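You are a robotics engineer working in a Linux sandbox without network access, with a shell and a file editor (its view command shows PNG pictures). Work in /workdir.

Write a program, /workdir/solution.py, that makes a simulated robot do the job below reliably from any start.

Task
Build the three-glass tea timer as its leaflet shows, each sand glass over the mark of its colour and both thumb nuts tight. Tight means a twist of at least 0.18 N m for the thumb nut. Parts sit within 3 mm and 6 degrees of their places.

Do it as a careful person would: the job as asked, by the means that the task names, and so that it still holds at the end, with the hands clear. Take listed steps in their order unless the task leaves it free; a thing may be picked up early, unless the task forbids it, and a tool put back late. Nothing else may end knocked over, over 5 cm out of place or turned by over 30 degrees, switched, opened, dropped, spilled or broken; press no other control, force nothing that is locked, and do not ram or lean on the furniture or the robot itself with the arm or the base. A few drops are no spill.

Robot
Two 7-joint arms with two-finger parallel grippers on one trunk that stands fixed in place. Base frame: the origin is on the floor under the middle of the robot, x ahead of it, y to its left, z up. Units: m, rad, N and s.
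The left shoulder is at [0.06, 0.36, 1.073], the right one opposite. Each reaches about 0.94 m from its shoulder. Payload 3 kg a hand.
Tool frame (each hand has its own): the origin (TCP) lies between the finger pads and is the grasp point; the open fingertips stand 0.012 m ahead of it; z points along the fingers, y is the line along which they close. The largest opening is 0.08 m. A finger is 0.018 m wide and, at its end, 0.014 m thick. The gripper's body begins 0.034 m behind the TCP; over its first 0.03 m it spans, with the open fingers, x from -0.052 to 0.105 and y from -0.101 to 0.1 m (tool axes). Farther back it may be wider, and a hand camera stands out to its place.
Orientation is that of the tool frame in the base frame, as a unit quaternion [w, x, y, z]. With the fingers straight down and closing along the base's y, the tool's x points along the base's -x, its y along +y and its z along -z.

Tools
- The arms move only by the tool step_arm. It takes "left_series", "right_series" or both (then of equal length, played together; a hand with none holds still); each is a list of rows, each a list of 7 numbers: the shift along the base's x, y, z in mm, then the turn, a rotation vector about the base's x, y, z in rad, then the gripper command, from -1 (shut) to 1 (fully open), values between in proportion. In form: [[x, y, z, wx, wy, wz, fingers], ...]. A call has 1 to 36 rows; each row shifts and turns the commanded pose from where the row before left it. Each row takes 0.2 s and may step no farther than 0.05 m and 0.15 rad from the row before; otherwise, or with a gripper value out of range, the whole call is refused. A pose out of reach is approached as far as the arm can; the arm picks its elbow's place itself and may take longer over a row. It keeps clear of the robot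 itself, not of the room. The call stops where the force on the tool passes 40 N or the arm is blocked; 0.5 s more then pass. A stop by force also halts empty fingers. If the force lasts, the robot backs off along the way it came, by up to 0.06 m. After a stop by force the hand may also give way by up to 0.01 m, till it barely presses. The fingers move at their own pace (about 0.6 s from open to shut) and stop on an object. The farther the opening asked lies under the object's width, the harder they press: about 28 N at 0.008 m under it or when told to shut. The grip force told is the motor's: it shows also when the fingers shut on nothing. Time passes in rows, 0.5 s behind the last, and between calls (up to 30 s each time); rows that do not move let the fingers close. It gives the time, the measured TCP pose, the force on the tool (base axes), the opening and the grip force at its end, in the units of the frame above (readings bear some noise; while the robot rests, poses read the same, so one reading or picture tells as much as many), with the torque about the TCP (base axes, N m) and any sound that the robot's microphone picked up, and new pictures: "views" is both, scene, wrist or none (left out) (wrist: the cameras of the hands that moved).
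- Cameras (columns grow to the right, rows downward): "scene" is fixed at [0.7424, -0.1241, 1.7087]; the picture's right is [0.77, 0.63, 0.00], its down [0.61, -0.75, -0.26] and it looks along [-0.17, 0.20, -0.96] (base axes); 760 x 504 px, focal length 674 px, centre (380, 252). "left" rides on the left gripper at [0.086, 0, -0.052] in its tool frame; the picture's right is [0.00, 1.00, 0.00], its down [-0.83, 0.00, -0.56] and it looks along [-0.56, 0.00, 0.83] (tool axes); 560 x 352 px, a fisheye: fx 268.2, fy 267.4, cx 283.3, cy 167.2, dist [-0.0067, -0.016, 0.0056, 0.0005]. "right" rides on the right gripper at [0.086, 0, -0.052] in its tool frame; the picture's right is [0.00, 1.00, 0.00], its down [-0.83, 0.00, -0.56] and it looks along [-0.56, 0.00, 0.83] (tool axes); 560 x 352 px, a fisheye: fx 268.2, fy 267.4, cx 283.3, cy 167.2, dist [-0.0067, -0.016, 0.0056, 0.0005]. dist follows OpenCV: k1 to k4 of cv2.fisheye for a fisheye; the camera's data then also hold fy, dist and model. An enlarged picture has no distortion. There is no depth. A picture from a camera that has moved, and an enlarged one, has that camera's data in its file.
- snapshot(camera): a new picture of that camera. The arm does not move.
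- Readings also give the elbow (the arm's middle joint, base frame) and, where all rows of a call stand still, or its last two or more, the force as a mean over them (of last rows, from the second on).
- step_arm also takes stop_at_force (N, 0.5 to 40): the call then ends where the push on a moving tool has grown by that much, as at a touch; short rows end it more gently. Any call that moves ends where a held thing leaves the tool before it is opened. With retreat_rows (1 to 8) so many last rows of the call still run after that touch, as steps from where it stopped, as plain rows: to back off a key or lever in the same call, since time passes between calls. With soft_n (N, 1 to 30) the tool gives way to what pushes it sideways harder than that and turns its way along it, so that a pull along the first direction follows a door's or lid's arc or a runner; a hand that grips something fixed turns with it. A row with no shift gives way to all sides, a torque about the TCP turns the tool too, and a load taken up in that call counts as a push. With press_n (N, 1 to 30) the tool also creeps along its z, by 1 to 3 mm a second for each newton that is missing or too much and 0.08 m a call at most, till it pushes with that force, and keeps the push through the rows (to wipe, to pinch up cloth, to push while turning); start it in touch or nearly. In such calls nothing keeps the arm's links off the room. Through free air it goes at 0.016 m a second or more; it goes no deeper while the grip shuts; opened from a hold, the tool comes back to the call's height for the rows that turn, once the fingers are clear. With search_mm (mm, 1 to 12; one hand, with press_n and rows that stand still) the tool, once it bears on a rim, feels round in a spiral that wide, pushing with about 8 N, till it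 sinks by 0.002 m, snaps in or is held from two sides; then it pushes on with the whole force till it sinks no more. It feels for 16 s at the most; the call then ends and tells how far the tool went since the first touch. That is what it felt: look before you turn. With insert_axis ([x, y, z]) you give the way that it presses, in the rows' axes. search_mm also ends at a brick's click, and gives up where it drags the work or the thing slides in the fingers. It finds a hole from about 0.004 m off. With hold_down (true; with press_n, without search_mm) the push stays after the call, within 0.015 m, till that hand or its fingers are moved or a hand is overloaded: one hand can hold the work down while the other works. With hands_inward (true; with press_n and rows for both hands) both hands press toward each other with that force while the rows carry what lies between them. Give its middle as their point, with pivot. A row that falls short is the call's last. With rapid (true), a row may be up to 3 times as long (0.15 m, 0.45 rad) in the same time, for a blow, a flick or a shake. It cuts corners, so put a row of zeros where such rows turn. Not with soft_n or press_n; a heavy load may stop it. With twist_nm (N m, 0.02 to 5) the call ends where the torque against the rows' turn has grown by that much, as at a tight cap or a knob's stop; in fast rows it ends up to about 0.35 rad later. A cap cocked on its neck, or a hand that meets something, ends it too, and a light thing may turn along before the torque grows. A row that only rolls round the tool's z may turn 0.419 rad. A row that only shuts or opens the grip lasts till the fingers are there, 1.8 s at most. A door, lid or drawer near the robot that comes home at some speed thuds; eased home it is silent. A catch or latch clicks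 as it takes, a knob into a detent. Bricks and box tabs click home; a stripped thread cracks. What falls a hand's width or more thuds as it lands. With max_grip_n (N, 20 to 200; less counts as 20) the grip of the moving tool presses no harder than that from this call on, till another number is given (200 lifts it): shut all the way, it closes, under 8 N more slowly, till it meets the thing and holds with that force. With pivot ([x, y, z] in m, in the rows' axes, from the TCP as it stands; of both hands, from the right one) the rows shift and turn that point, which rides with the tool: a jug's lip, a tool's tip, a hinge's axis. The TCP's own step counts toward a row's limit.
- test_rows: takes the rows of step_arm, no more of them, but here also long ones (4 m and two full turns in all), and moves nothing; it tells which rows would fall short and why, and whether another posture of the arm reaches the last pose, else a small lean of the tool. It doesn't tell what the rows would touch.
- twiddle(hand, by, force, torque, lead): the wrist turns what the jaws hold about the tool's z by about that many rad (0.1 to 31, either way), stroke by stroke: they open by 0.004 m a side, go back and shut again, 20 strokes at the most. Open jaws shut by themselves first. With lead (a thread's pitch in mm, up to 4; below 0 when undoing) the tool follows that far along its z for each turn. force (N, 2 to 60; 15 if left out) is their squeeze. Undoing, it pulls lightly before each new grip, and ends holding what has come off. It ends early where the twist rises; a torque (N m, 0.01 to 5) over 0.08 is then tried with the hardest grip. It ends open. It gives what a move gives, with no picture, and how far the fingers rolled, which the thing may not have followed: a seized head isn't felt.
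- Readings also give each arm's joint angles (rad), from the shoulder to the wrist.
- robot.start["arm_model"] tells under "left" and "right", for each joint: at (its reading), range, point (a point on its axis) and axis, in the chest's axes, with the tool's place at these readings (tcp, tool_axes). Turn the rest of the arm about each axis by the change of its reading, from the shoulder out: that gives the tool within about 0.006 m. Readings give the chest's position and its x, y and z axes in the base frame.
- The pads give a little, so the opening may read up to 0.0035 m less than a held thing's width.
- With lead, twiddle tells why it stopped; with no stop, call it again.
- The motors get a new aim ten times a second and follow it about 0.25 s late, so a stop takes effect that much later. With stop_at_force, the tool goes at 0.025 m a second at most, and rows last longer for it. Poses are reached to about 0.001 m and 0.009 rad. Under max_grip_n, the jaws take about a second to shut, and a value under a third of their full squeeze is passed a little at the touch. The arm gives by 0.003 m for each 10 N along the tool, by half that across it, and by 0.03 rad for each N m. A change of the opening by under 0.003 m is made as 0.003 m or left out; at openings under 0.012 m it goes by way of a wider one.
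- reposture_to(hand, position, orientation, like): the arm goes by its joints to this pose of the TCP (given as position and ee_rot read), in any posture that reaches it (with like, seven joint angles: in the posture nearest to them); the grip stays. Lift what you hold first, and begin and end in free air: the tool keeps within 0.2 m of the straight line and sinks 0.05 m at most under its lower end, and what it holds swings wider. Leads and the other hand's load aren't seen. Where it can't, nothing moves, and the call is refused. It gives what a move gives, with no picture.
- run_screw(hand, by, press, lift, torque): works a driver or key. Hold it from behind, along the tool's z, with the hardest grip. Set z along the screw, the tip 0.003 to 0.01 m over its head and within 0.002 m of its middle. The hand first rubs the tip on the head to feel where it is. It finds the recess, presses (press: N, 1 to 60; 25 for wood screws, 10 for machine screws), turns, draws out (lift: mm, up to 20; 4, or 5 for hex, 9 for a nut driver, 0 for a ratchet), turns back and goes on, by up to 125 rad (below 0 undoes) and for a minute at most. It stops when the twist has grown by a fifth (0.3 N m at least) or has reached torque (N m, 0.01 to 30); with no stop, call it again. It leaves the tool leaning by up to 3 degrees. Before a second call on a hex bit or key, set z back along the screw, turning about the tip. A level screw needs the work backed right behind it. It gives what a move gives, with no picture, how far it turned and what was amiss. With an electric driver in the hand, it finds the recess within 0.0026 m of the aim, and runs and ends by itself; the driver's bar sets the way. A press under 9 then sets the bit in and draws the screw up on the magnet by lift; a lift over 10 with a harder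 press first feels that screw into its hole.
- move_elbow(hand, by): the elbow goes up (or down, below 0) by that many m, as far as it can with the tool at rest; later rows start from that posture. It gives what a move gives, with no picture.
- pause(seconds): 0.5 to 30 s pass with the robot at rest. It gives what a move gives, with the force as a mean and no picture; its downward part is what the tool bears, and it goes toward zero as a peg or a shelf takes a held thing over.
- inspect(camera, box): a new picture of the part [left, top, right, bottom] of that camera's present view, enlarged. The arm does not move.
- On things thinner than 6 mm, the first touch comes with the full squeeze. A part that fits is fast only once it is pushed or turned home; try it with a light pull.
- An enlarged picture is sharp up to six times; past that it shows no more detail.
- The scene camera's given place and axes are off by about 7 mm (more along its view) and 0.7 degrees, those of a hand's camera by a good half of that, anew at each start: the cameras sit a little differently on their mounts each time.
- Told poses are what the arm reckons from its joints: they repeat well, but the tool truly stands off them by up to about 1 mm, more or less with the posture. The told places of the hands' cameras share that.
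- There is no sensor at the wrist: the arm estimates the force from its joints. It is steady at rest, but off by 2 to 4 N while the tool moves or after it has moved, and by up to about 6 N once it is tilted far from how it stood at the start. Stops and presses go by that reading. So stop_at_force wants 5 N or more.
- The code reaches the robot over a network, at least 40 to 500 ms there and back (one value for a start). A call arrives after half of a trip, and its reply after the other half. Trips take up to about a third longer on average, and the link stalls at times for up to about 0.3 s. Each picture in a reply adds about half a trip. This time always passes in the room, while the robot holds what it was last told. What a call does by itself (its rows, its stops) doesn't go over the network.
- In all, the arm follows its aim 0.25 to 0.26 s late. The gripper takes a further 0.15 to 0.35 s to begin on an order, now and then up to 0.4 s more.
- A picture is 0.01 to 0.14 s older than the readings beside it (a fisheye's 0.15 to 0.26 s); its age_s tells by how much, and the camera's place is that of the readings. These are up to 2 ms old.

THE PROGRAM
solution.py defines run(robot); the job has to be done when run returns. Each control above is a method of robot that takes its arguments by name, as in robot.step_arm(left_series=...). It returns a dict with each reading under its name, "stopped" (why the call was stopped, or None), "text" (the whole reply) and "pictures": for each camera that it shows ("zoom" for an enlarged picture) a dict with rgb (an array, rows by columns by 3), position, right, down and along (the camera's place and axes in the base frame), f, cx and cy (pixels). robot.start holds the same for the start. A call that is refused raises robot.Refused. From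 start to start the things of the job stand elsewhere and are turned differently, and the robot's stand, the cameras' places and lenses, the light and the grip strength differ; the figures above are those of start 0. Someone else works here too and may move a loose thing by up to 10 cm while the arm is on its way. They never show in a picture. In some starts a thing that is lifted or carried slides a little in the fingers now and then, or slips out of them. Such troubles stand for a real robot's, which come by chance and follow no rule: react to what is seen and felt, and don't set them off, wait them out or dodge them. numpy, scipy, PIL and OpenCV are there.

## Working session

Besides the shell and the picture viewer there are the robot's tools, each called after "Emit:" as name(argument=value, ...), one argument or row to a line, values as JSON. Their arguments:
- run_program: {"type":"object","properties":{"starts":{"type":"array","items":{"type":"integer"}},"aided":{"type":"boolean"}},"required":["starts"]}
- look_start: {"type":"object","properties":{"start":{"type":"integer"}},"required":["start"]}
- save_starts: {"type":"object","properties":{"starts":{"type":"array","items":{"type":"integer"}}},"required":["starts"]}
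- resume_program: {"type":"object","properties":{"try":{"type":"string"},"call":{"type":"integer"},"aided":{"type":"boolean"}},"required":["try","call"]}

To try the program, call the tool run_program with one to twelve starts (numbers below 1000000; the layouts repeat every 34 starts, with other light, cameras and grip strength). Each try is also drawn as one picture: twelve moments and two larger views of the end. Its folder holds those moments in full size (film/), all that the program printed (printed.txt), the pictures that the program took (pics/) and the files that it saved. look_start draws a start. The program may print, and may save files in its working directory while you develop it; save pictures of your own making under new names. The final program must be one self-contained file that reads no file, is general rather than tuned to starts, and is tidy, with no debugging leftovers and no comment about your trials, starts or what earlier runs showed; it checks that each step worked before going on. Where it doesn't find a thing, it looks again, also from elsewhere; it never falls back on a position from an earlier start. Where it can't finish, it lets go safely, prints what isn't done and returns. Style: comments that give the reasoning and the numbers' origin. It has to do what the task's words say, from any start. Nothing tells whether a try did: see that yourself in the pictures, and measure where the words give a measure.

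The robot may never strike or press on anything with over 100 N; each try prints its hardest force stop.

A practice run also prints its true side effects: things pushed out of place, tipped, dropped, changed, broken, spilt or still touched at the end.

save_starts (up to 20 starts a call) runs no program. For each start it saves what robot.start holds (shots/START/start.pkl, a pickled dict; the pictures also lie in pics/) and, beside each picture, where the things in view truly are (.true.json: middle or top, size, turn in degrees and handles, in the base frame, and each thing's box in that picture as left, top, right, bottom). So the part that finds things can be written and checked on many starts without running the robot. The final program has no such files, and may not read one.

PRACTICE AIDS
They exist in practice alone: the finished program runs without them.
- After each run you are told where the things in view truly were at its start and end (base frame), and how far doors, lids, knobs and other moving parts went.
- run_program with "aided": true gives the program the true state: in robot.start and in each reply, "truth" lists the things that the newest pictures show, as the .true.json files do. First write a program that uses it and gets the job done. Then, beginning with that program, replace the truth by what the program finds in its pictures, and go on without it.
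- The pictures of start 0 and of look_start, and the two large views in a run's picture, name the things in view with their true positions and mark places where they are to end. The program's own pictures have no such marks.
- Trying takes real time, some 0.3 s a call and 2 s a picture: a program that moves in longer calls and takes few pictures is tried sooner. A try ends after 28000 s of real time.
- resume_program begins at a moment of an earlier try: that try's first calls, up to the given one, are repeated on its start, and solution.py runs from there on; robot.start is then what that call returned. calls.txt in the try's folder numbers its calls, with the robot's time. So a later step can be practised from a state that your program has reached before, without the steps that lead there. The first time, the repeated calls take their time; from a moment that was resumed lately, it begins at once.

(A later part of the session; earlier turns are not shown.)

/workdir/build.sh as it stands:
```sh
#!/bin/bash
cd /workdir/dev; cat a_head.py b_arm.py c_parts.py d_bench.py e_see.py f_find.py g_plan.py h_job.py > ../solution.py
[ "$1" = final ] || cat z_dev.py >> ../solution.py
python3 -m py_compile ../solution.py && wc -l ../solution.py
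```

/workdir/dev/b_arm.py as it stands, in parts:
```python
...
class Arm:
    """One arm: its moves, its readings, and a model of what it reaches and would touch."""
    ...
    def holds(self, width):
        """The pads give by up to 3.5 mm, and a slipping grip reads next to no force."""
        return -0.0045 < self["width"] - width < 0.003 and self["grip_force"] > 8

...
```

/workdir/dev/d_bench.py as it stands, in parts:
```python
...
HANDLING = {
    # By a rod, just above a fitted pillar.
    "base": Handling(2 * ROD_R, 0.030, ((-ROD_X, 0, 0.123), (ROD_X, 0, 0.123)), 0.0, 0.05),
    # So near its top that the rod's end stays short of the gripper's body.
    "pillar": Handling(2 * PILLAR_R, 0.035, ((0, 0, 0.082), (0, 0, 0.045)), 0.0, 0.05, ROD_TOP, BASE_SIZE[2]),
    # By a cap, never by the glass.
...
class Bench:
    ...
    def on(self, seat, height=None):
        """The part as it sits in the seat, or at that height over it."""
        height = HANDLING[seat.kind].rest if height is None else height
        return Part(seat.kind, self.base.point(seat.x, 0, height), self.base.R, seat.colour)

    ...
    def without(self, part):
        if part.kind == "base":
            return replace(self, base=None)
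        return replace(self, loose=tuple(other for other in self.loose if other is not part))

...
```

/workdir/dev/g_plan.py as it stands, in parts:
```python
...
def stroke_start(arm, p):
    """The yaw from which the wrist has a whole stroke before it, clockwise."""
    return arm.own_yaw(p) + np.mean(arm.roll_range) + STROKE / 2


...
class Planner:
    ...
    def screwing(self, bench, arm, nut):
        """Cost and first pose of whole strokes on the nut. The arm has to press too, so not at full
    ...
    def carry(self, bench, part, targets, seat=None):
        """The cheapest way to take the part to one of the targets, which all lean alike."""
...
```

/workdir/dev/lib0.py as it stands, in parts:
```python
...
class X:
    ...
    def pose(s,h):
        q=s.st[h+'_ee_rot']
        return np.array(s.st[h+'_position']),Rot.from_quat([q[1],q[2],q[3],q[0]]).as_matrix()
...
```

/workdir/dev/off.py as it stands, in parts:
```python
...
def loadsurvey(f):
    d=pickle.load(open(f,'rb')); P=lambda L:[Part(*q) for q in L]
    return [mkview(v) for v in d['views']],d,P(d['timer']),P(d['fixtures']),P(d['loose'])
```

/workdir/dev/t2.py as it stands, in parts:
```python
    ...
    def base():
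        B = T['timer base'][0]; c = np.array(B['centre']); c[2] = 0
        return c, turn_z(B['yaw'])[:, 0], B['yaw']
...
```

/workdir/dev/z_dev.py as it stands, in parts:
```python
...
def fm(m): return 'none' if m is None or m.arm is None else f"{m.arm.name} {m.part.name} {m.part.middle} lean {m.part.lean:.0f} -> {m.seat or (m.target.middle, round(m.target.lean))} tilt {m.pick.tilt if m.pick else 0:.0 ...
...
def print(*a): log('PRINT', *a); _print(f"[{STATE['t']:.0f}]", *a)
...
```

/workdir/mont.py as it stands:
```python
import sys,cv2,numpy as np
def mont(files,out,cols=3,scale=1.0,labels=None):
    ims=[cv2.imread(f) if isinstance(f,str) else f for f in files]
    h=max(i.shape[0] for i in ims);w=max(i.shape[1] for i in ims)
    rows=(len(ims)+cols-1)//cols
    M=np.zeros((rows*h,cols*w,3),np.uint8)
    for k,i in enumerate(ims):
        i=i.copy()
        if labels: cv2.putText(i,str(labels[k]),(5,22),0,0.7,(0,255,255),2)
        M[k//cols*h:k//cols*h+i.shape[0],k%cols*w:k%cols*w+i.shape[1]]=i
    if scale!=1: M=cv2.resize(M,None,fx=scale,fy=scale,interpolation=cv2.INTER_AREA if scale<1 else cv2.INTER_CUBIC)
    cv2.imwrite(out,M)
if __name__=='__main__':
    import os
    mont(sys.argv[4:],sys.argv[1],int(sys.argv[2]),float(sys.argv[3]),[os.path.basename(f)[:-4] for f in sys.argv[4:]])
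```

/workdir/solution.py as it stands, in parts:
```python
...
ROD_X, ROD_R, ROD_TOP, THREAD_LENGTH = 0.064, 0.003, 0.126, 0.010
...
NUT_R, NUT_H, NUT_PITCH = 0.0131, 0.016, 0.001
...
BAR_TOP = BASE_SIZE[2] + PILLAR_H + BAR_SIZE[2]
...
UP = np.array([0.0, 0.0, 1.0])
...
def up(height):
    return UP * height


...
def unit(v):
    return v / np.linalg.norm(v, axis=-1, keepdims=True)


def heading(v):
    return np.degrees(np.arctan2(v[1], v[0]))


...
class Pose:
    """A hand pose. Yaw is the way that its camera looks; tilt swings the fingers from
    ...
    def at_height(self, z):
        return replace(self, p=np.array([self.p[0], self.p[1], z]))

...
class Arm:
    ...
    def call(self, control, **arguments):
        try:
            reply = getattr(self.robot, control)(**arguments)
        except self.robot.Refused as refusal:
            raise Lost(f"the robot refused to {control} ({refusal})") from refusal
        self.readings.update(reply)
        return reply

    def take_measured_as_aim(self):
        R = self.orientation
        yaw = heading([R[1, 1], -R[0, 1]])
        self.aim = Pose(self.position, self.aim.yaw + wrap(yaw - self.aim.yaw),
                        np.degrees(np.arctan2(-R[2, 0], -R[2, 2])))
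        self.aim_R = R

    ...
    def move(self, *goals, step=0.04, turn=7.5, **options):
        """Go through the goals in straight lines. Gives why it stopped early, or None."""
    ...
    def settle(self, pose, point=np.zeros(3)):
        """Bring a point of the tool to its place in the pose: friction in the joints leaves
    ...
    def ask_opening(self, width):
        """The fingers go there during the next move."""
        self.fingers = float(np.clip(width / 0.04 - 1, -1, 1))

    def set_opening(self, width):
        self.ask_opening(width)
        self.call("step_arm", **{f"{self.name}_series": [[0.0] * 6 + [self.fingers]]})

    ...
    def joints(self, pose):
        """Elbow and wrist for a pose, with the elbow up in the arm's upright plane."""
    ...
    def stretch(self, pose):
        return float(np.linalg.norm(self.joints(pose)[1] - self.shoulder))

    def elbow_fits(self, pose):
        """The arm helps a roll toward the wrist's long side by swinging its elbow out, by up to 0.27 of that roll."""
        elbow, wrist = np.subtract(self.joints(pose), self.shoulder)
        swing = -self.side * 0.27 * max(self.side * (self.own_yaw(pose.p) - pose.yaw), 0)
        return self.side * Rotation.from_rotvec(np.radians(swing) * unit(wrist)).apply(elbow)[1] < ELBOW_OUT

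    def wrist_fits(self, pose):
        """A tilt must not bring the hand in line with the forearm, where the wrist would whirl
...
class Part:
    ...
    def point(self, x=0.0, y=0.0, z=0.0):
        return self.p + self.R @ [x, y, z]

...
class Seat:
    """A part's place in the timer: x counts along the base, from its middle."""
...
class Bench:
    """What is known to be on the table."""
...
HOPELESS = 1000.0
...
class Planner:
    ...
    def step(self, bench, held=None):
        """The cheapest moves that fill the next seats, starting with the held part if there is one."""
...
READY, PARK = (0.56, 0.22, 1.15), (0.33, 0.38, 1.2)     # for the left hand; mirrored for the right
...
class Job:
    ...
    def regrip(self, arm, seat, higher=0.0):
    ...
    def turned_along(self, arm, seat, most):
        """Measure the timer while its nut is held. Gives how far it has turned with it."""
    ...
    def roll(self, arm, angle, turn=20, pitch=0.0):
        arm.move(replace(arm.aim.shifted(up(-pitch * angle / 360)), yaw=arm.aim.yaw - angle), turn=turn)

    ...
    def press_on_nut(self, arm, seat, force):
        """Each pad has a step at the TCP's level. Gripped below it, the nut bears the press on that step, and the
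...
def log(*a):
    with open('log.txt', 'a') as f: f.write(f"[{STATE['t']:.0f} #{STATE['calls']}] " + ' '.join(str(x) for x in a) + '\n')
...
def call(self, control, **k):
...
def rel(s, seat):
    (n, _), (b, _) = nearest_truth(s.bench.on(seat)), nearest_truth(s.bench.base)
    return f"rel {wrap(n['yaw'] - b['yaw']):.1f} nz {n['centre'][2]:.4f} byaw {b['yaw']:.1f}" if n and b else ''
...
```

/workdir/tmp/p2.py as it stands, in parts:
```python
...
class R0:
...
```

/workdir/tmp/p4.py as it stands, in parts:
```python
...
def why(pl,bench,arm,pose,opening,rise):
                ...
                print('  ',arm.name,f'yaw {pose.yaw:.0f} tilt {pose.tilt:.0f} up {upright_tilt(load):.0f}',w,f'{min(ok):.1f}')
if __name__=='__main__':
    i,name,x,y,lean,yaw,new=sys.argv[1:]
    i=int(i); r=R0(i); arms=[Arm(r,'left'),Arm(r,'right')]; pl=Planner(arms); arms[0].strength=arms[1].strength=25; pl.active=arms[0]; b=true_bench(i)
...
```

```bash
cd /workdir; grep -l -i twiddle runs/*/calls.txt dev/*.py old/* old/*/* 2>/dev/null; for d in $(grep -l -i twiddle runs/*/calls.txt); do echo == $d; grep -i twiddle $d | cut -c1-250 | head -5; grep -i -h "roll\|twist" $(dirname $d)/printed.txt | cut -c1-420 | head -6; done; f(){ cut -c1-200 runs/$1/log.txt | grep -v "^\[[0-9]* #[0-9]*\] \(settle\|find\|lower\)" | grep -v "fit[0-9]* turned_along"; }; f 019_start27 | awk -F'[][ ]' '$2>520 && $2<865' | grep -v regrip
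```

```text
runs/010_start8/calls.txt
runs/012_start2/calls.txt
runs/012_start27/calls.txt
runs/012_start8/calls.txt
dev/e4.py
dev/t1.py
old/dev_ctx3/e4.py
old/dev_ctx3/t1.py
== runs/010_start8/calls.txt
226 226.9 s twiddle
228 229.1 s twiddle
230 231.2 s twiddle
232 233.4 s twiddle
    226.9 the jaws are shut, and hold nothing at [0.5431, 0.006, 0.8821] [0.002, -0.173, 0.985, -0.001] F [-0.8, 0.0, 0.9] M [0.02, -0.18, -0.04] w 0.0 33.3 ['stops so far: 1, the hardest at 40 N', 'fingers rolled: 0.0', 'strokes: 0', 'stopped: the jaws are shut, and hold nothing']
    229.1 the jaws are shut, and hold nothing at [0.543, 0.0061, 0.8826] [0.002, -0.173, 0.985, -0.001] F [-1.0, 0.3, 1.1] M [0.01, -0.17, -0.1] w 0.0 33.5 ['stops so far: 1, the hardest at 40 N', 'fingers rolled: 0.0', 'strokes: 0', 'stopped: the jaws are shut, and hold nothing']
    231.2 the jaws are shut, and hold nothing at [0.5429, 0.006, 0.8838] [0.002, -0.173, 0.985, -0.001] F [-1.1, 0.9, 0.8] M [-0.03, -0.16, -0.18] w 0.0 32.9 ['stops so far: 1, the hardest at 40 N', 'fingers rolled: 0.0', 'strokes: 0', 'stopped: the jaws are shut, and hold nothing']
    233.4 the jaws are shut, and hold nothing at [0.5429, 0.006, 0.8841] [0.002, -0.173, 0.985, -0.001] F [-1.4, 1.0, 0.1] M [-0.05, -0.15, -0.2] w 0.0 33.3 ['stops so far: 1, the hardest at 40 N', 'fingers rolled: 0.0', 'strokes: 0', 'stopped: the jaws are shut, and hold nothing']
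fingers rolled: 0.0
== runs/012_start2/calls.txt
72 159.9 s twiddle
75 211.7 s twiddle
135 286.2 s twiddle
twiddle 159.9 [ 0.665  -0.0983  0.8655] yaw 21.6 F [-1.0, -0.3, -0.2] M [-0.04, -0.1, -0.01] 0.0413 0.1 ['fingers rolled: 10.14', 'strokes: 8']
twiddle 211.7 [ 0.664  -0.098   0.8644] yaw -2.9 F [-1.2, -1.1, -1.3] M [0.37, -0.22, -0.19] 0.0415 0.0 ['fingers rolled: 4.608', 'strokes: 8', 'stopped: the twist at the wrist rose to the torque asked for']
twist 215.1 [ 0.6652 -0.0983  0.863 ] yaw -3.0 F [-1.9, -1.4, 0.9] M [0.21, -0.05, 0.03] 0.026 38.6 ["right joints allow a turn about the tool's z of: [2.094, -4.538]", 'stopped in row 6 (right hand): the torque grew by the amount asked; the commanded pose is now the measured one']
twist 223.3 [ 0.6672 -0.0986  0.8626] yaw -60.0 F [-7.7, -8.7, 25.3] M [0.06, 0.19, -0.09] 0.026 38.9 ["right joints allow a turn about the tool's z of: [1.047, -5.585]"]
twiddle 286.2 [ 0.5738 -0.006   0.8684] yaw 60.1 F [-0.8, -1.5, -0.3] M [0.15, -0.16, 0.12] 0.0 30.2 ['stops so far: 15, the hardest at 58 N', 'fingers rolled: 0.0', 'strokes: 0', 'stopped: the jaws are shut, and hold nothing']
twist 293.8 [ 0.5754 -0.0052  0.8691] yaw 2.9 F [-4.9, -4.8, 23.5] M [0.22, -0.09, -0.15] 0.0 30.3 ["right joints allow a turn about the tool's z of: [2.094, -4.712]", 'stops so far: 15, the hardest at 58 N']
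== runs/012_start27/calls.txt
96 222.2 s twiddle
99 287.5 s twiddle
102 340.7 s twiddle
133 390.4 s twiddle
twiddle 222.2 [0.5545 0.0038 0.8692] yaw -100.9 F [0.5, -0.1, 0.0] M [0.18, 0.05, -0.09] 0.0403 0.0 ['stops so far: 15, the hardest at 60 N', 'fingers rolled: 18.5', 'strokes: 7']
twiddle 287.5 [0.5534 0.0017 0.8683] yaw -101.6 F [-0.3, -0.6, -0.6] M [0.03, 0.09, 0.0] 0.0411 0.0 ['stops so far: 15, the hardest at 60 N', 'fingers rolled: 15.708', 'strokes: 6']
twiddle 340.7 [0.5514 0.0009 0.8656] yaw -51.4 F [-0.8, 0.4, -0.1] M [-0.04, -0.07, 0.19] 0.0 22.9 ['stops so far: 15, the hardest at 60 N', 'fingers rolled: 8.552', 'strokes: 4', 'stopped: the grip shut on nothing']
twiddle 390.4 [ 0.436  -0.0497  0.868 ] yaw 59.8 F [-0.9, 0.6, -0.4] M [-0.24, 0.1, 0.09] 0.0 25.1 ['stops so far: 15, the hardest at 60 N', 'fingers rolled: 0.0', 'strokes: 0', 'stopped: the jaws are shut, and hold nothing']
== runs/012_start8/calls.txt
106 137.1 s twiddle
131 185.9 s twiddle
twiddle 137.1 [0.5411 0.0069 0.8687] yaw 59.7 F [-0.3, 0.7, 0.5] M [0.06, -0.13, -0.06] 0.0 33.1 ['stops so far: 15, the hardest at 57 N', 'fingers rolled: 0.0', 'strokes: 0', 'stopped: the jaws are shut, and hold nothing']
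twiddle 185.9 [0.5847 0.1241 0.8671] yaw 110.0 F [-0.6, 1.3, -0.3] M [-0.02, -0.05, -0.05] 0.0142 16.5 ['stops so far: 15, the hardest at 57 N', 'fingers rolled: 2.269', 'strokes: 2', 'stopped: the grip shut on nothing']
[522 #263]    fit30 see_load bar 0.79 d [ 0.8  0.1 -0.3] r [0.  0.1 0.1] err [-1.6  1.5 -1. ] -0.1
[522 #263]    fit31 see_timer base 0.80 d [-0.5 -0.  -0.3] r [0.  0.  0.1] err [-1.4 -0.2 -0.9] -0.0
[541 #275]    fit32 see_timer base 0.88 d [0.5 0.3 0.1] r [ 0.   0.  -0.2] err [-0.9  1.1 -0.9] -0.2
[541 #275]    fit33 leave_seated bar 0.87 d [ 0.  -0.1 -0. ] r [ 0.2 -0.   0. ] err [-0.9  1.1 -0.9] -0.2
[541 #275] > pick right nut [0.6433 0.0645 0.7381] lean 0 -> Seat(kind='nut', x=-0.064, colour='') tilt 0>0 yaw 180>227 cost 0.3
[548 #278]    fit34 pick nut 0.95 d [ 1.   1.  -0.2] r [0. 0. 0.] err [-0.7  0.5 -0.1]
[562 #286] pick (0.0262, 36.6) 
[562 #286] > fit_in 
[567 #289]    fit35 see_load nut 0.86 d [ 0.7 -0.   0. ] r [-0.   0.4  0. ] err [-0.8 -0.1 -0.6]
[567 #289]    fit36 see_timer base 0.86 d [ 0.1 -0.6 -0.4] r [ 0.  0. -0.] err [-0.8  0.5 -1.2] -0.2
[577 #296]    stop right [0.5067, 0.1221, 0.8694] [-0.5, 0.5, -0.6] stopped in row 6 (right hand): the force on the tool changed by as muc
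[580 #298]    stop right [0.5067, 0.1221, 0.8695] [-0.2, 0.2, -0.9] stopped in row 4 (right hand): the force on the tool changed by as muc
[592 #303]    fit37 start_nut base 0.75 d [-4.7 -0.8  3.7] r [-0.3  2.3  0.4] err [-0.1  0.3 -0.6] 1.2 tilt 2
[595 #304] start_nut (True, [0.5053, 0.1233, 0.8692]) 
[595 #304] > tighten Seat(kind='nut', x=-0.064, colour='')
[616 #314] turned_along -0.6 of 270 z 0.8672 turned 270 hand -43 rel -165.0 nz 0.8600 byaw -67.0 M 0.09 F -0.3 
[635 #326] turned_along 1.1 of 270 z 0.8678 turned 541 hand -43 rel -74.0 nz 0.8600 byaw -68.0 M 0.02 F 1.8 
[654 #338] turned_along 7.0 of 270 z 0.867 turned 809 hand -42 rel 27.0 nz 0.8590 byaw -75.0 M 0.06 F 2.1 cpu 12
[670 #341] turned_along 7.2 of 7 z 0.867 turned 1072 hand -36 rel 35.0 nz 0.8590 byaw -76.0 M -0.04 F 1.9 
[691 #355] press_on_nut 23.1 of 23 z 0.8669 
[695 #358] turned_along 0.5 of 25 z 0.8668 turned 1072 hand 202 rel 12.0 nz 0.8590 byaw -76.0 M -0.03 F 22.5 
[700 #361] turned_along 0.2 of 25 z 0.8667 turned 1072 hand 177 rel -13.0 nz 0.8590 byaw -76.0 M -0.01 F 21.5 
[704 #364] turned_along -0.1 of 25 z 0.8666 turned 1072 hand 152 rel -38.0 nz 0.8590 byaw -76.0 M 0.01 F 20.4 
[709 #367] turned_along 0.0 of 25 z 0.8665 turned 1072 hand 127 rel -63.0 nz 0.8590 byaw -76.0 M 0.0 F 20.9 
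[712 #368] pull_tight 0.000 
[731 #382] press_on_nut 21.7 of 23 z 0.8669 
[735 #385] turned_along -0.3 of 25 z 0.8665 turned 1072 hand 202 rel -88.0 nz 0.8590 byaw -76.0 M 0.02 F 19.1 
[740 #388] turned_along 0.5 of 25 z 0.8664 turned 1072 hand 177 rel -113.0 nz 0.8590 byaw -76.0 M -0.06 F 20.6 
[744 #391] turned_along 0.2 of 25 z 0.8662 turned 1072 hand 152 rel -137.0 nz 0.8580 byaw -77.0 M -0.02 F 20.1 
[749 #394] turned_along 0.3 of 25 z 0.8661 turned 1072 hand 127 rel -162.0 nz 0.8580 byaw -77.0 M -0.16 F 19.8 
[752 #395] pull_tight 0.000 
[767 #405] press_on_nut 18.3 of 19 z 0.8696 
[770 #408] turned_along 1.7 of 25 z 0.8685 turned 1072 hand 202 rel 174.0 nz 0.8580 byaw -78.0 M 0.1 F 15.3 
[775 #411] turned_along -0.0 of 25 z 0.8682 turned 1072 hand 177 rel 149.0 nz 0.8580 byaw -78.0 M 0.1 F 12.5 
[780 #414] turned_along 0.1 of 25 z 0.8679 turned 1072 hand 152 rel 124.0 nz 0.8580 byaw -78.0 M 0.16 F 14.1 
[784 #417] turned_along 0.0 of 25 z 0.8678 turned 1072 hand 127 rel 99.0 nz 0.8580 byaw -78.0 M -0.05 F 12.3 
[787 #418] pull_tight 0.000 
[803 #430] press_on_nut 16.0 of 16 z 0.8707 
[806 #433] turned_along -0.6 of 25 z 0.8703 turned 1072 hand 202 rel 74.0 nz 0.8580 byaw -78.0 M -0.05 F 14.4 
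[811 #436] turned_along 0.2 of 25 z 0.8701 turned 1072 hand 177 rel 49.0 nz 0.8580 byaw -78.0 M -0.11 F 12.2 
[816 #439] turned_along 1.3 of 25 z 0.8699 turned 1072 hand 152 rel 25.0 nz 0.8580 byaw -79.0 M -0.09 F 11.7 
[820 #442] turned_along 2.7 of 25 z 0.8696 turned 1072 hand 127 rel 3.0 nz 0.8580 byaw -82.0 M 0.02 F 11.7 
[824 #443] pull_tight 0.000 
[838 #453] press_on_nut 16.9 of 16 z 0.8705 
[842 #456] turned_along 2.0 of 25 z 0.8701 turned 1072 hand 203 rel -15.0 nz 0.8580 byaw -84.0 M -0.04 F 13.4 
[846 #459] turned_along 0.3 of 25 z 0.8697 turned 1072 hand 178 rel -39.0 nz 0.8580 byaw -84.0 M 0.02 F 13.7 
[851 #462] turned_along 0.2 of 25 z 0.8694 turned 1072 hand 153 rel -62.0 nz 0.8580 byaw -85.0 M 0.08 F 14.2 
[856 #465] turned_along 0.1 of 25 z 0.8692 turned 1072 hand 128 rel -87.0 nz 0.8580 byaw -85.0 M 0.01 F 11.5 
[859 #466] pull_tight 0.000 
[863 #468] > pick right nut [ 0.5927 -0.0797  0.7381] lean 0 -> Seat(kind='nut', x=0.064, colour='') tilt 0>0 yaw -15>218 cost 0.2
```

```bash
cd /workdir; cat > dev/x3.py <<'EOF'

# ---- experiment: the other hand as a lever gauge
CAP = 1000
def empty_seats(self):
    x = ROD_X if self.base.point(ROD_X)[1] > self.base.p[1] else -ROD_X
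    return [s for s in [Seat("pillar", -ROD_X), Seat("pillar", ROD_X), Seat("bar", 0.0), Seat("nut", x)] if s not in self.filled]
Bench.empty_seats = empty_seats
Planner.base_move = lambda s, b: None
_scr = Planner.screwing
Planner.screwing = lambda s, b, arm, nut: _scr(s, b, arm, nut) if arm.name == 'left' else (HOPELESS, None)
def tighten(self, seat):
    arm, other = self.arms
    while self.turned[seat] < 2090:
        stroke = min(270, 2100 - self.turned[seat])
        self.regrip(arm, seat); self.roll(arm, stroke, pitch=NUT_PITCH); self.turned[seat] += stroke - self.turned_along(arm, seat, 0) * 0
    self.regrip(arm, seat, 0.002); self.turned_along(arm, seat, 0)
    b = self.bench.base; far = b.point(-np.sign(seat.x) * 0.072, 0, BAR_TOP - 0.002); out = unit((far - b.p) * [1, 1, 0]); yaw = heading(out)
    other.move(Pose(np.multiply(READY, [1, -1, 1]) + [0, -0.08, 0], other.aim.yaw)); other.ask_opening(0.046)
    other.move(Pose(far + out * 0.08 + up(0.12), yaw, -45)); other.move(Pose(far + out * 0.03 + up(0.03), yaw, -45), step=0.02); other.settle(Pose(far, yaw, -45))
    log('holder', other['position'], far, other['joint angles'])
    side = np.cross(UP, out); zero = [0.0, 0.0, 0.0]
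    def read(tag, pic=True, seconds=1.0):
        first = np.dot(arm.readings['right_wrist_force'], side) if 'right_wrist_force' in arm.readings else 0
        r = arm.call('pause', seconds=seconds); f = np.dot(r['right_wrist_force'], side)
        if pic: arm.call('snapshot', camera='left')
        if tag == 'zero': zero[:] = f, r['left_wrist_force'][2], 0
        log(f"G {tag} hand {arm.aim.yaw:.0f} F0 {first - zero[0]:.2f} F {f - zero[0]:.2f} T {0.132 * (f - zero[0]):.3f} Ml {r['left_moment'][2]} Mr {r['right_moment'][2]} Fl {r['left_wrist_force']} z {arm['position'][2]} g {arm['grip_force']} {rel(self, seat) if pic else ''}")
    read('zero', seconds=3); read('again', seconds=1)
    for k in range(4): self.roll(arm, 18, turn=6); read('A')
    for k in range(22): self.roll(arm, 3, turn=6); read('A')
    for k in range(2): self.roll(arm, 25, turn=4); read('B')
    read('B rest', False, 3)
    def loosen():
        arm.move(arm.aim.at_height(0.8655), step=0.004)
        self.roll(arm, -30, turn=5); read('loosened'); read('zero', False, 2)
    self.turned[seat] = 2200
    for force in (15, 23, 30):
        loosen(); self.press_on_nut(arm, seat, force); read(f'P{force} pressed')
        for k in range(4): self.roll(arm, 25, turn=4); read(f'P{force}')
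        self.regrip(arm, seat, 0.002)
    loosen(); self.regrip(arm, seat, 0.002); self.roll(arm, 120, turn=20); read('fast')
    loosen(); self.regrip(arm, seat, 0.002); self.roll(arm, 60, turn=1.7); read('slow')
    loosen(); arm.set_opening(0.036)
    r = arm.call('twiddle', hand='left', by=2.5, force=60, torque=0.6); log(r['text'][-300:]); arm.take_measured_as_aim(); read('twiddle')
    raise TimeoutError('done')
Job.tighten = tighten
EOF
./build.sh; cat dev/x3.py >> solution.py; python3 -m py_compile solution.py
```

```text
2164 ../solution.py
```

Emit:
run_program(
  starts=[0,34,68,102,136,170],
  aided=true,
)

```text
start 0: the program ran to its end; ended at 866 s after 490 calls; force stops 0; side effects: none; picture: runs/020_start0/film.png
truly, at the start (base frame, m): timer base middle [0.623, 0.018, 0.793], turned -87.0 degrees; green sand glass middle [0.46, -0.039, 0.787], turned 0.0 degrees; yellow sand glass middle [0.328, -0.038, 0.787], turned 0.0 degrees; red sand glass middle [0.394, -0.039, 0.787], turned 0.0 degrees; timer pillar middle [0.768, 0.149, 0.787], turned 16.0 degrees; timer pillar middle [0.835, 0.168, 0.787], turned 16.0 degrees; timer top bar middle [0.441, 0.078, 0.751], turned -8.0 degrees; thumb nut middle [0.587, 0.211, 0.738], turned 86.0 degrees; thumb nut middle [0.523, -0.06, 0.738], turned -147.0 degrees; leaflet middle [0.592, 0.36, 0.863], turned 5.0 degrees; peg board middle [0.801, 0.159, 0.747], turned 16.0 degrees; ribbed rest middle [0.441, 0.078, 0.738], turned -8.0 degrees; small tea syrup bottle middle [0.92, 0.102, 0.79], turned 0.0 degrees
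truly, at the end (base frame, m): timer base middle [0.623, 0.02, 0.793], turned -86.0 degrees; green sand glass middle [0.46, -0.039, 0.787], turned 0.0 degrees; yellow sand glass middle [0.328, -0.038, 0.787], turned 0.0 degrees; red sand glass middle [0.394, -0.039, 0.787], turned 0.0 degrees; timer pillar middle [0.628, -0.043, 0.793], turned -9.0 degrees; timer pillar middle [0.619, 0.084, 0.793], turned 5.0 degrees; timer top bar middle [0.623, 0.02, 0.843], turned -86.0 degrees; thumb nut middle [0.587, 0.211, 0.738], turned 86.0 degrees; thumb nut middle [0.523, -0.06, 0.738], turned -147.0 degrees
[216] Looking again: no nut is to be seen within reach.
[253] Looking again: no nut is to be seen within reach.
[304] Looking again: the base is not to be seen.
[344] Looking again: the base is not to be seen.
[388] Looking again: no nut is to be seen within reach.
[438] Looking again: no nut is to be seen within reach.
[490] Looking again: the base is not to be seen.
[532] Looking again: no nut is to be seen within reach.
[581] Looking again: the base is not to be seen.
[624] Looking again: no nut is to be seen within reach.
[674] Looking again: the base is not to be seen.
[717] Looking again: the base is not to be seen.
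[760] Looking again: the base is not to be seen.
[803] Looking again: no nut is to be seen within reach.
[851] Looking again: the base is not to be seen.
[866] Not done, or not shown to be: fit a nut.

start 34: the program ran to its end; ended at 846 s after 489 calls; force stops 0; side effects: none; picture: runs/020_start34/film.png
truly, at the start (base frame, m): timer base middle [0.623, 0.018, 0.793], turned -87.0 degrees; green sand glass middle [0.46, -0.039, 0.787], turned 0.0 degrees; yellow sand glass middle [0.328, -0.038, 0.787], turned 0.0 degrees; red sand glass middle [0.394, -0.038, 0.787], turned 0.0 degrees; timer pillar middle [0.768, 0.15, 0.787], turned 16.0 degrees; timer pillar middle [0.835, 0.169, 0.787], turned 16.0 degrees; timer top bar middle [0.441, 0.078, 0.751], turned -8.0 degrees; thumb nut middle [0.587, 0.211, 0.738], turned 86.0 degrees; thumb nut middle [0.523, -0.06, 0.738], turned -147.0 degrees; leaflet middle [0.592, 0.36, 0.863], turned 5.0 degrees; sand glass rack middle [0.394, -0.038, 0.738], turned 0.0 degrees; ribbed rest middle [0.441, 0.078, 0.738], turned -8.0 degrees; peg board middle [0.801, 0.159, 0.747], turned 16.0 degrees
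truly, at the end (base frame, m): timer base middle [0.623, 0.018, 0.793], turned -87.0 degrees; green sand glass middle [0.46, -0.039, 0.787], turned 0.0 degrees; yellow sand glass middle [0.328, -0.038, 0.787], turned 0.0 degrees; red sand glass middle [0.394, -0.038, 0.787], turned 0.0 degrees; timer pillar middle [0.627, -0.046, 0.793], turned -9.0 degrees; timer pillar middle [0.62, 0.081, 0.793], turned 6.0 degrees; timer top bar middle [0.623, 0.018, 0.843], turned -87.0 degrees; thumb nut middle [0.587, 0.211, 0.738], turned 86.0 degrees; thumb nut middle [0.523, -0.06, 0.738], turned -147.0 degrees
[210] Looking again: no nut is to be seen within reach.
[244] Looking again: no nut is to be seen within reach.
[297] Looking again: the base is not to be seen.
[340] Looking again: the base is not to be seen.
[385] Looking again: the base is not to be seen.
[426] Looking again: no nut is to be seen within reach.
[476] Looking again: the base is not to be seen.
[520] Looking again: the base is not to be seen.
[560] Looking again: no nut is to be seen within reach.
[607] Looking again: no nut is to be seen within reach.
[655] Looking again: the base is not to be seen.
[697] Looking again: the base is not to be seen.
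[742] Looking again: the base is not to be seen.
[782] Looking again: no nut is to be seen within reach.
[831] Looking again: the base is not to be seen.
[846] Not done, or not shown to be: fit a nut.

start 68: the program ran to its end; ended at 921 s after 526 calls; force stops 0; side effects: none; picture: runs/020_start68/film.png
truly, at the start (base frame, m): timer base middle [0.623, 0.018, 0.793], turned -87.0 degrees; green sand glass middle [0.46, -0.039, 0.787], turned 0.0 degrees; yellow sand glass middle [0.328, -0.038, 0.787], turned 0.0 degrees; red sand glass middle [0.394, -0.038, 0.787], turned 0.0 degrees; timer pillar middle [0.768, 0.15, 0.787], turned 16.0 degrees; timer pillar middle [0.835, 0.169, 0.787], turned 16.0 degrees; timer top bar middle [0.441, 0.078, 0.751], turned -8.0 degrees; thumb nut middle [0.587, 0.211, 0.738], turned 86.0 degrees; thumb nut middle [0.523, -0.06, 0.738], turned -147.0 degrees; leaflet middle [0.592, 0.36, 0.863], turned 5.0 degrees; peg board middle [0.801, 0.159, 0.747], turned 16.0 degrees; ribbed rest middle [0.441, 0.078, 0.738], turned -8.0 degrees; sand glass rack middle [0.394, -0.038, 0.738], turned 0.0 degrees; small tea syrup bottle middle [0.92, 0.102, 0.79], turned 0.0 degrees
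truly, at the end (base frame, m): timer base middle [0.623, 0.02, 0.793], turned -87.0 degrees; green sand glass middle [0.46, -0.039, 0.787], turned 0.0 degrees; yellow sand glass middle [0.328, -0.038, 0.787], turned 0.0 degrees; red sand glass middle [0.394, -0.038, 0.787], turned 0.0 degrees; timer pillar middle [0.626, -0.044, 0.793], turned -4.0 degrees; timer pillar middle [0.62, 0.084, 0.793], turned 7.0 degrees; timer top bar middle [0.623, 0.021, 0.843], turned -87.0 degrees; thumb nut middle [0.587, 0.211, 0.738], turned 86.0 degrees; thumb nut middle [0.523, -0.06, 0.738], turned -147.0 degrees
[113] Looking again: the pillar is not in the fingers.
[301] Looking again: no nut is to be seen within reach.
[336] Looking again: no nut is to be seen within reach.
[383] Looking again: no nut is to be seen within reach.
[430] Looking again: no nut is to be seen within reach.
[480] Looking again: no nut is to be seen within reach.
[530] Looking again: no nut is to be seen within reach.
[578] Looking again: no nut is to be seen within reach.
[626] Looking again: the base is not to be seen.
[670] Looking again: no nut is to be seen within reach.
[720] Looking again: no nut is to be seen within reach.
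[767] Looking again: no nut is to be seen within reach.
[813] Looking again: no nut is to be seen within reach.
[861] Looking again: no nut is to be seen within reach.
[906] Looking again: the base is not to be seen.
[921] Not done, or not shown to be: fit a nut.

start 102: the program ran to its end; ended at 924 s after 494 calls; force stops 0; side effects: none; picture: runs/020_start102/film.png
truly, at the start (base frame, m): timer base middle [0.623, 0.018, 0.793], turned -87.0 degrees; green sand glass middle [0.46, -0.039, 0.787], turned 0.0 degrees; yellow sand glass middle [0.328, -0.038, 0.787], turned 0.0 degrees; red sand glass middle [0.394, -0.039, 0.787], turned 0.0 degrees; timer pillar middle [0.768, 0.149, 0.787], turned 16.0 degrees; timer pillar middle [0.835, 0.168, 0.787], turned 16.0 degrees; timer top bar middle [0.441, 0.078, 0.751], turned -8.0 degrees; thumb nut middle [0.587, 0.211, 0.738], turned 86.0 degrees; thumb nut middle [0.523, -0.06, 0.738], turned -147.0 degrees; leaflet middle [0.592, 0.36, 0.863], turned 5.0 degrees; ribbed rest middle [0.441, 0.078, 0.738], turned -8.0 degrees; sand glass rack middle [0.394, -0.039, 0.738], turned 0.0 degrees; peg board middle [0.801, 0.159, 0.747], turned 16.0 degrees
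truly, at the end (base frame, m): timer base middle [0.623, 0.018, 0.793], turned -87.0 degrees; green sand glass middle [0.46, -0.039, 0.787], turned 0.0 degrees; yellow sand glass middle [0.328, -0.038, 0.787], turned 0.0 degrees; red sand glass middle [0.394, -0.039, 0.787], turned 0.0 degrees; timer pillar middle [0.627, -0.046, 0.793], turned -10.0 degrees; timer pillar middle [0.619, 0.082, 0.793], turned 7.0 degrees; timer top bar middle [0.624, 0.017, 0.843], turned -87.0 degrees; thumb nut middle [0.587, 0.211, 0.738], turned 86.0 degrees; thumb nut middle [0.523, -0.06, 0.738], turned -147.0 degrees
[237] Looking again: no nut is to be seen within reach.
[278] Looking again: no nut is to be seen within reach.
[330] Looking again: the base is not to be seen.
[376] Looking again: the base is not to be seen.
[423] Looking again: the base is not to be seen.
[472] Looking again: no nut is to be seen within reach.
[523] Looking again: the base is not to be seen.
[565] Looking again: no nut is to be seen within reach.
[615] Looking again: the base is not to be seen.
[660] Looking again: no nut is to be seen within reach.
[713] Looking again: the base is not to be seen.
[757] Looking again: no nut is to be seen within reach.
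[809] Looking again: the base is not to be seen.
[856] Looking again: no nut is to be seen within reach.
[909] Looking again: the base is not to be seen.
[924] Not done, or not shown to be: fit a nut.

start 136: the program ran to its end; ended at 892 s after 507 calls; force stops 0; side effects: none; picture: runs/020_start136/film.png
truly, at the start (base frame, m): timer base middle [0.623, 0.018, 0.793], turned -87.0 degrees; green sand glass middle [0.46, -0.039, 0.787], turned 0.0 degrees; yellow sand glass middle [0.328, -0.038, 0.787], turned 0.0 degrees; red sand glass middle [0.394, -0.039, 0.787], turned 0.0 degrees; timer pillar middle [0.768, 0.149, 0.787], turned 16.0 degrees; timer pillar middle [0.835, 0.168, 0.787], turned 16.0 degrees; timer top bar middle [0.441, 0.078, 0.751], turned -8.0 degrees; thumb nut middle [0.587, 0.211, 0.738], turned 86.0 degrees; thumb nut middle [0.523, -0.06, 0.738], turned -147.0 degrees; leaflet middle [0.592, 0.36, 0.863], turned 5.0 degrees; sand glass rack middle [0.394, -0.039, 0.738], turned 0.0 degrees; ribbed rest middle [0.441, 0.078, 0.738], turned -8.0 degrees
truly, at the end (base frame, m): timer base middle [0.623, 0.018, 0.793], turned -86.0 degrees; green sand glass middle [0.46, -0.039, 0.787], turned 0.0 degrees; yellow sand glass middle [0.328, -0.038, 0.787], turned 0.0 degrees; red sand glass middle [0.394, -0.039, 0.787], turned 0.0 degrees; timer pillar middle [0.628, -0.046, 0.793], turned -10.0 degrees; timer pillar middle [0.618, 0.082, 0.793], turned 7.0 degrees; timer top bar middle [0.623, 0.018, 0.843], turned -86.0 degrees; thumb nut middle [0.587, 0.211, 0.738], turned 86.0 degrees; thumb nut middle [0.523, -0.06, 0.738], turned -147.0 degrees
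[206] Looking again: no nut is to be seen within reach.
[240] Looking again: no nut is to be seen within reach.
[288] Looking again: no nut is to be seen within reach.
[336] Looking again: no nut is to be seen within reach.
[383] Looking again: the base is not to be seen.
[423] Looking again: no nut is to be seen within reach.
[471] Looking again: no nut is to be seen within reach.
[545] Looking again: no nut is to be seen within reach.
[583] Looking again: the base is not to be seen.
[657] Looking again: no nut is to be seen within reach.
[698] Looking again: no nut is to be seen within reach.
[745] Looking again: no nut is to be seen within reach.
[794] Looking again: the base is not to be seen.
[834] Looking again: no nut is to be seen within reach.
[878] Looking again: the base is not to be seen.
[892] Not done, or not shown to be: fit a nut.

start 170: the program ran to its end; ended at 901 s after 504 calls; force stops 0; side effects: none; picture: runs/020_start170/film.png
truly, at the start (base frame, m): timer base middle [0.623, 0.018, 0.793], turned -87.0 degrees; green sand glass middle [0.46, -0.039, 0.787], turned 0.0 degrees; yellow sand glass middle [0.328, -0.038, 0.787], turned 0.0 degrees; red sand glass middle [0.394, -0.039, 0.787], turned 0.0 degrees; timer pillar middle [0.768, 0.149, 0.787], turned 16.0 degrees; timer pillar middle [0.835, 0.168, 0.787], turned 16.0 degrees; timer top bar middle [0.441, 0.078, 0.751], turned -8.0 degrees; thumb nut middle [0.587, 0.211, 0.738], turned 86.0 degrees; thumb nut middle [0.523, -0.06, 0.738], turned -147.0 degrees; leaflet middle [0.592, 0.36, 0.863], turned 5.0 degrees; sand glass rack middle [0.394, -0.039, 0.738], turned 0.0 degrees; ribbed rest middle [0.441, 0.078, 0.738], turned -8.0 degrees
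truly, at the end (base frame, m): timer base middle [0.623, 0.021, 0.793], turned -87.0 degrees; green sand glass middle [0.46, -0.039, 0.787], turned 0.0 degrees; yellow sand glass middle [0.328, -0.038, 0.787], turned 0.0 degrees; red sand glass middle [0.394, -0.039, 0.787], turned 0.0 degrees; timer pillar middle [0.627, -0.043, 0.793], turned -6.0 degrees; timer pillar middle [0.619, 0.085, 0.793], turned 5.0 degrees; timer top bar middle [0.623, 0.022, 0.843], turned -87.0 degrees; thumb nut middle [0.587, 0.211, 0.738], turned 86.0 degrees; thumb nut middle [0.523, -0.06, 0.738], turned -147.0 degrees
[233] Looking again: no nut is to be seen within reach.
[269] Looking again: no nut is to be seen within reach.
[320] Looking again: the base is not to be seen.
[364] Looking again: no nut is to be seen within reach.
[416] Looking again: the base is not to be seen.
[459] Looking again: no nut is to be seen within reach.
[510] Looking again: no nut is to be seen within reach.
[557] Looking again: no nut is to be seen within reach.
[606] Looking again: the base is not to be seen.
[649] Looking again: no nut is to be seen within reach.
[699] Looking again: the base is not to be seen.
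[741] Looking again: no nut is to be seen within reach.
[792] Looking again: the base is not to be seen.
[836] Looking again: no nut is to be seen within reach.
[884] Looking again: no nut is to be seen within reach.
[901] Not done, or not shown to be: fit a nut.
```

```bash
cd /workdir; grep "find\|take_stock (" runs/020_start0/log.txt | cut -c1-170 | head -40; for s in 0 34 68 102 136 170; do grep -m1 "take_stock (" runs/020_start$s/log.txt; done; python3 mont.py tmp/m.png 2 1 runs/020_start0/map2.png runs/020_start0/survey2_1.jpg runs/019_start1/map2.png runs/019_start1/survey2_1.jpg
```

```text
[35 #25] find base z 0.750 lean 0 0.55 [0.6233 0.0241 0.7271] -88 
[91 #59] find base z 0.730 lean 0 0.78 [0.622  0.0179 0.7297] -87 
[91 #59] find leaflet z 0.730 lean 0 0.49 [0.598  0.2684 0.7297] 5 
[91 #59] find leaflet z 0.730 lean 0 0.22 [1.0305 0.3548 0.7297] -0 
[91 #59] find bar z 0.746 lean 0 0.73 [0.4399 0.0774 0.7457] 172 
[91 #59] find pillar z 0.742 lean 0 0.74 [0.8332 0.168  0.7417] 0 
[91 #59] find pillar z 0.742 lean 0 0.73 [0.7661 0.1481 0.7417] -0 
[91 #59] find nut z 0.730 lean 0 0.83 [0.5867 0.2116 0.7297] 0 
[91 #59] take_stock ([22.1, 20.1], []) cpu 16
[253 #162] find base z 0.730 lean 0 0.66 [0.6221 0.0195 0.7297] -87 cpu 10
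[253 #162] find leaflet z 0.730 lean 0 0.36 [0.5967 0.2759 0.7297] 4 
[253 #162] find leaflet z 0.730 lean 0 0.16 [0.821  0.2934 0.7297] 5 
[253 #162] find nut z 0.730 lean 0 0.79 [0.5864 0.2108 0.7297] -0 
[253 #162] take_stock ([22.1, 20.1], []) cpu 16
[304 #187] find base z 0.730 lean 0 0.09 [ 0.3805 -0.0102  0.7297] -154 cpu 9
[344 #212] find base z 0.730 lean 0 0.09 [ 0.3838 -0.0132  0.7297] -160 cpu 9
[388 #237] find base z 0.730 lean 0 0.62 [0.6219 0.0193 0.7297] -86 cpu 9
[388 #237] find leaflet z 0.730 lean 0 0.37 [0.5984 0.2751 0.7297] 5 
[388 #237] find leaflet z 0.730 lean 0 0.22 [1.0173 0.3546 0.7297] -0 
[388 #237] find nut z 0.730 lean 0 0.81 [0.5872 0.2116 0.7297] -0 
[388 #237] take_stock ([22.1, 20.1], []) cpu 14
[438 #262] find base z 0.730 lean 0 0.66 [0.6221 0.0195 0.7297] -87 cpu 10
[438 #262] find leaflet z 0.730 lean 0 0.36 [0.5965 0.2761 0.7297] 4 
[438 #262] find leaflet z 0.730 lean 0 0.15 [0.822  0.3005 0.7297] 10 
[438 #262] find nut z 0.730 lean 0 0.71 [0.5864 0.2121 0.7297] -0 
[438 #262] take_stock ([22.1, 20.1], []) cpu 16
[490 #287] find base z 0.730 lean 0 0.08 [ 0.3806 -0.0103  0.7297] -154 cpu 9
[532 #312] find base z 0.730 lean 0 0.54 [0.6217 0.0195 0.7297] -86 cpu 8
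[532 #312] find leaflet z 0.730 lean 0 0.41 [0.5969 0.2746 0.7297] 4 
[532 #312] find leaflet z 0.730 lean 0 0.16 [0.9879 0.3545 0.7297] -0 
[532 #312] find nut z 0.730 lean 0 0.68 [0.5866 0.2126 0.7297] -0 
[532 #312] take_stock ([22.1, 20.1], []) cpu 13
[581 #337] find base z 0.730 lean 0 0.06 [ 0.3881 -0.0478  0.7297] -10 cpu 9
[624 #362] find base z 0.730 lean 0 0.68 [0.6222 0.0195 0.7297] -87 cpu 10
[624 #362] find leaflet z 0.730 lean 0 0.37 [0.5966 0.2761 0.7297] 4 
[624 #362] find leaflet z 0.730 lean 0 0.15 [0.8256 0.2947 0.7297] 6 
[624 #362] find nut z 0.730 lean 0 0.78 [0.586  0.2115 0.7297] 0 
[624 #362] take_stock ([22.1, 20.1], []) cpu 15
[674 #387] find base z 0.730 lean 0 0.08 [ 0.3807 -0.0097  0.7297] -153 cpu 9
[717 #412] find base z 0.730 lean 0 0.07 [ 0.3852 -0.0156  0.7297] -159 cpu 9
[91 #59] take_stock ([22.1, 20.1], []) cpu 16
[87 #59] take_stock ([31.1, 33.8], []) cpu 14
[84 #59] take_stock ([31.9, 32.5], []) cpu 15
[97 #59] take_stock ([27.9, 28.1], []) cpu 15
[86 #59] take_stock ([27.7, 30.0], []) cpu 15
[92 #59] take_stock ([31.9, 21.3], []) cpu 15
```

View /workdir/tmp/m.png

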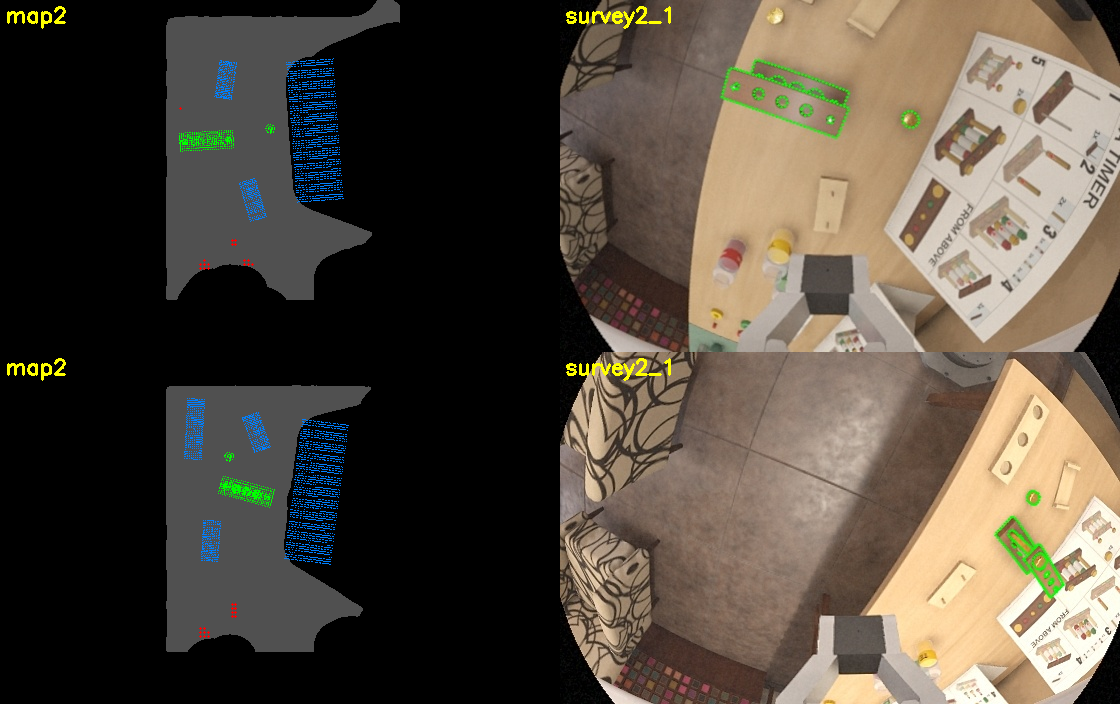

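```bash
cd /workdir; cat >> dev/off.py <<'EOF'
def loadbench(f):
    V,d,T,F,L=loadsurvey(f)
    return V,Bench(d['table'],d['on_table'],T[0],d['marks'],tuple(Seat(*s) for s in d['filled']),tuple(L),tuple(F),d['clutter'])
EOF
cat > tmp/p5.py <<'EOF'
exec(open('/workdir/tmp/p4.py').read().split("if __name__=='__main__':\n    i,name")[0])
for f,i in (('020_start0',0),('019_start1',1)):
    V,b=loadbench(f'/workdir/runs/{f}/survey2.pkl'); r=R0(i); arms=[Arm(r,'left'),Arm(r,'right')]; pl=Planner(arms); arms[0].strength=arms[1].strength=25; pl.active=arms[0]
    for seat in (Seat('nut',-ROD_X),Seat('nut',ROD_X)):
        print(f,b.on(seat).p,[pl.screwing(b,a,b.on(seat))[0] for a in arms],fm(pl.carry(b,b.loose[0],[b.on(seat)],seat)))
        for a in arms:
            first=Pose(b.on(seat).p+HANDLING['nut'].holds[0],stroke_start(a,b.on(seat).p))
            print('   ',a.name,[why(pl,b.without(b.base),a,replace(first,yaw=first.yaw-an),0.042,0.03) for an in np.linspace(0,270,10)])
    print([(p.p,p.yaw) for p in b.fixtures if p.kind=='leaflet'])
EOF
OMP_NUM_THREADS=1 python3 tmp/p5.py
```

```text
020_start0 [0.6184 0.0834 0.8477] [np.float64(1000.0), np.float64(0.12)] rnu:1.0
    left [[], [], [], [], [], [], [], [], [], ['elbow']]
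    right [[], [], [], [], [], [], [], [], [], []]
020_start0 [ 0.6258 -0.0444  0.8477] [np.float64(0.12), np.float64(0.12)] lnu:0.3
    left [[], [], [], [], [], [], [], [], [], []]
    right [[], [], [], [], [], [], [], [], [], []]
[(array([0.5967, 0.2759, 0.7297]), np.float64(4.2178358130089535))]
019_start1 [0.6022 0.0777 0.8478] [np.float64(1000.0), np.float64(0.12)] rnu:0.4
    left [[], [], [], [], [], [], [], [], [], ['elbow']]
    right [[], [], [], [], [], [], [], [], [], []]
019_start1 [0.6357 0.2012 0.8478] [np.float64(1000.0), 1000.0] X
    left [[], [], [], [], [], [], [], ['elbow'], ['elbow'], ['elbow']]
    right [['far0.72'], ['far0.72'], ['far0.72'], ['far0.72'], ['far0.72'], ['far0.72'], ['far0.72'], ['far0.72'], ['far0.72'], ['far0.72']]
[(array([0.6108, 0.2809, 0.7298]), np.float64(-7.380371955341741))]
```

```bash
cd /workdir; cat >> dev/x3.py <<'EOF'
Arm.elbow_fits = lambda s, pose, f=Arm.elbow_fits: abs(pose.tilt) < 1 and pose.p[0] > 0.58 and pose.p[1] < 0.1 or f(s, pose)
_ts = Job.take_stock
def take_stock(self):
    if self.surveys > 1: raise TimeoutError('lost')
    _ts(self)
Job.take_stock = take_stock
EOF
./build.sh; cat dev/x3.py >> solution.py; cat > tmp/p6.py <<'EOF'
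exec(open('/workdir/tmp/p2.py').read().split("if __name__")[0])
log=print; rel=lambda *a:''
exec(open('/workdir/dev/x3.py').read())
V,b=loadbench('/workdir/runs/020_start0/survey2.pkl'); r=R0(0); arms=[Arm(r,'left'),Arm(r,'right')]; pl=Planner(arms); arms[0].strength=arms[1].strength=25; pl.active=arms[0]
m=pl.step(b)[0]; print(fm(m), m.seat)
far=b.base.point(-np.sign(m.seat.x)*0.072,0,BAR_TOP-0.002); out=unit((far-b.base.p)*[1,1,0]); P=Pose(far,heading(out),-45); a=arms[1]
print(P,a.stretch(P),a.wrist_fits(P),a.elbow_fits(P),a.joints(P))
EOF
OMP_NUM_THREADS=1 python3 tmp/p6.py
```

```text
2164 ../solution.py
lnu:0.3 Seat(kind='nut', x=-0.064, colour='')
Pose(p=array([ 0.6262, -0.0524,  0.8457]), yaw=np.float64(-86.67258055392708), tilt=-45) 0.5286209506504665 True True (array([ 0.2883, -0.2756,  1.2907]), array([ 0.5532, -0.1776,  1.0176]))
```

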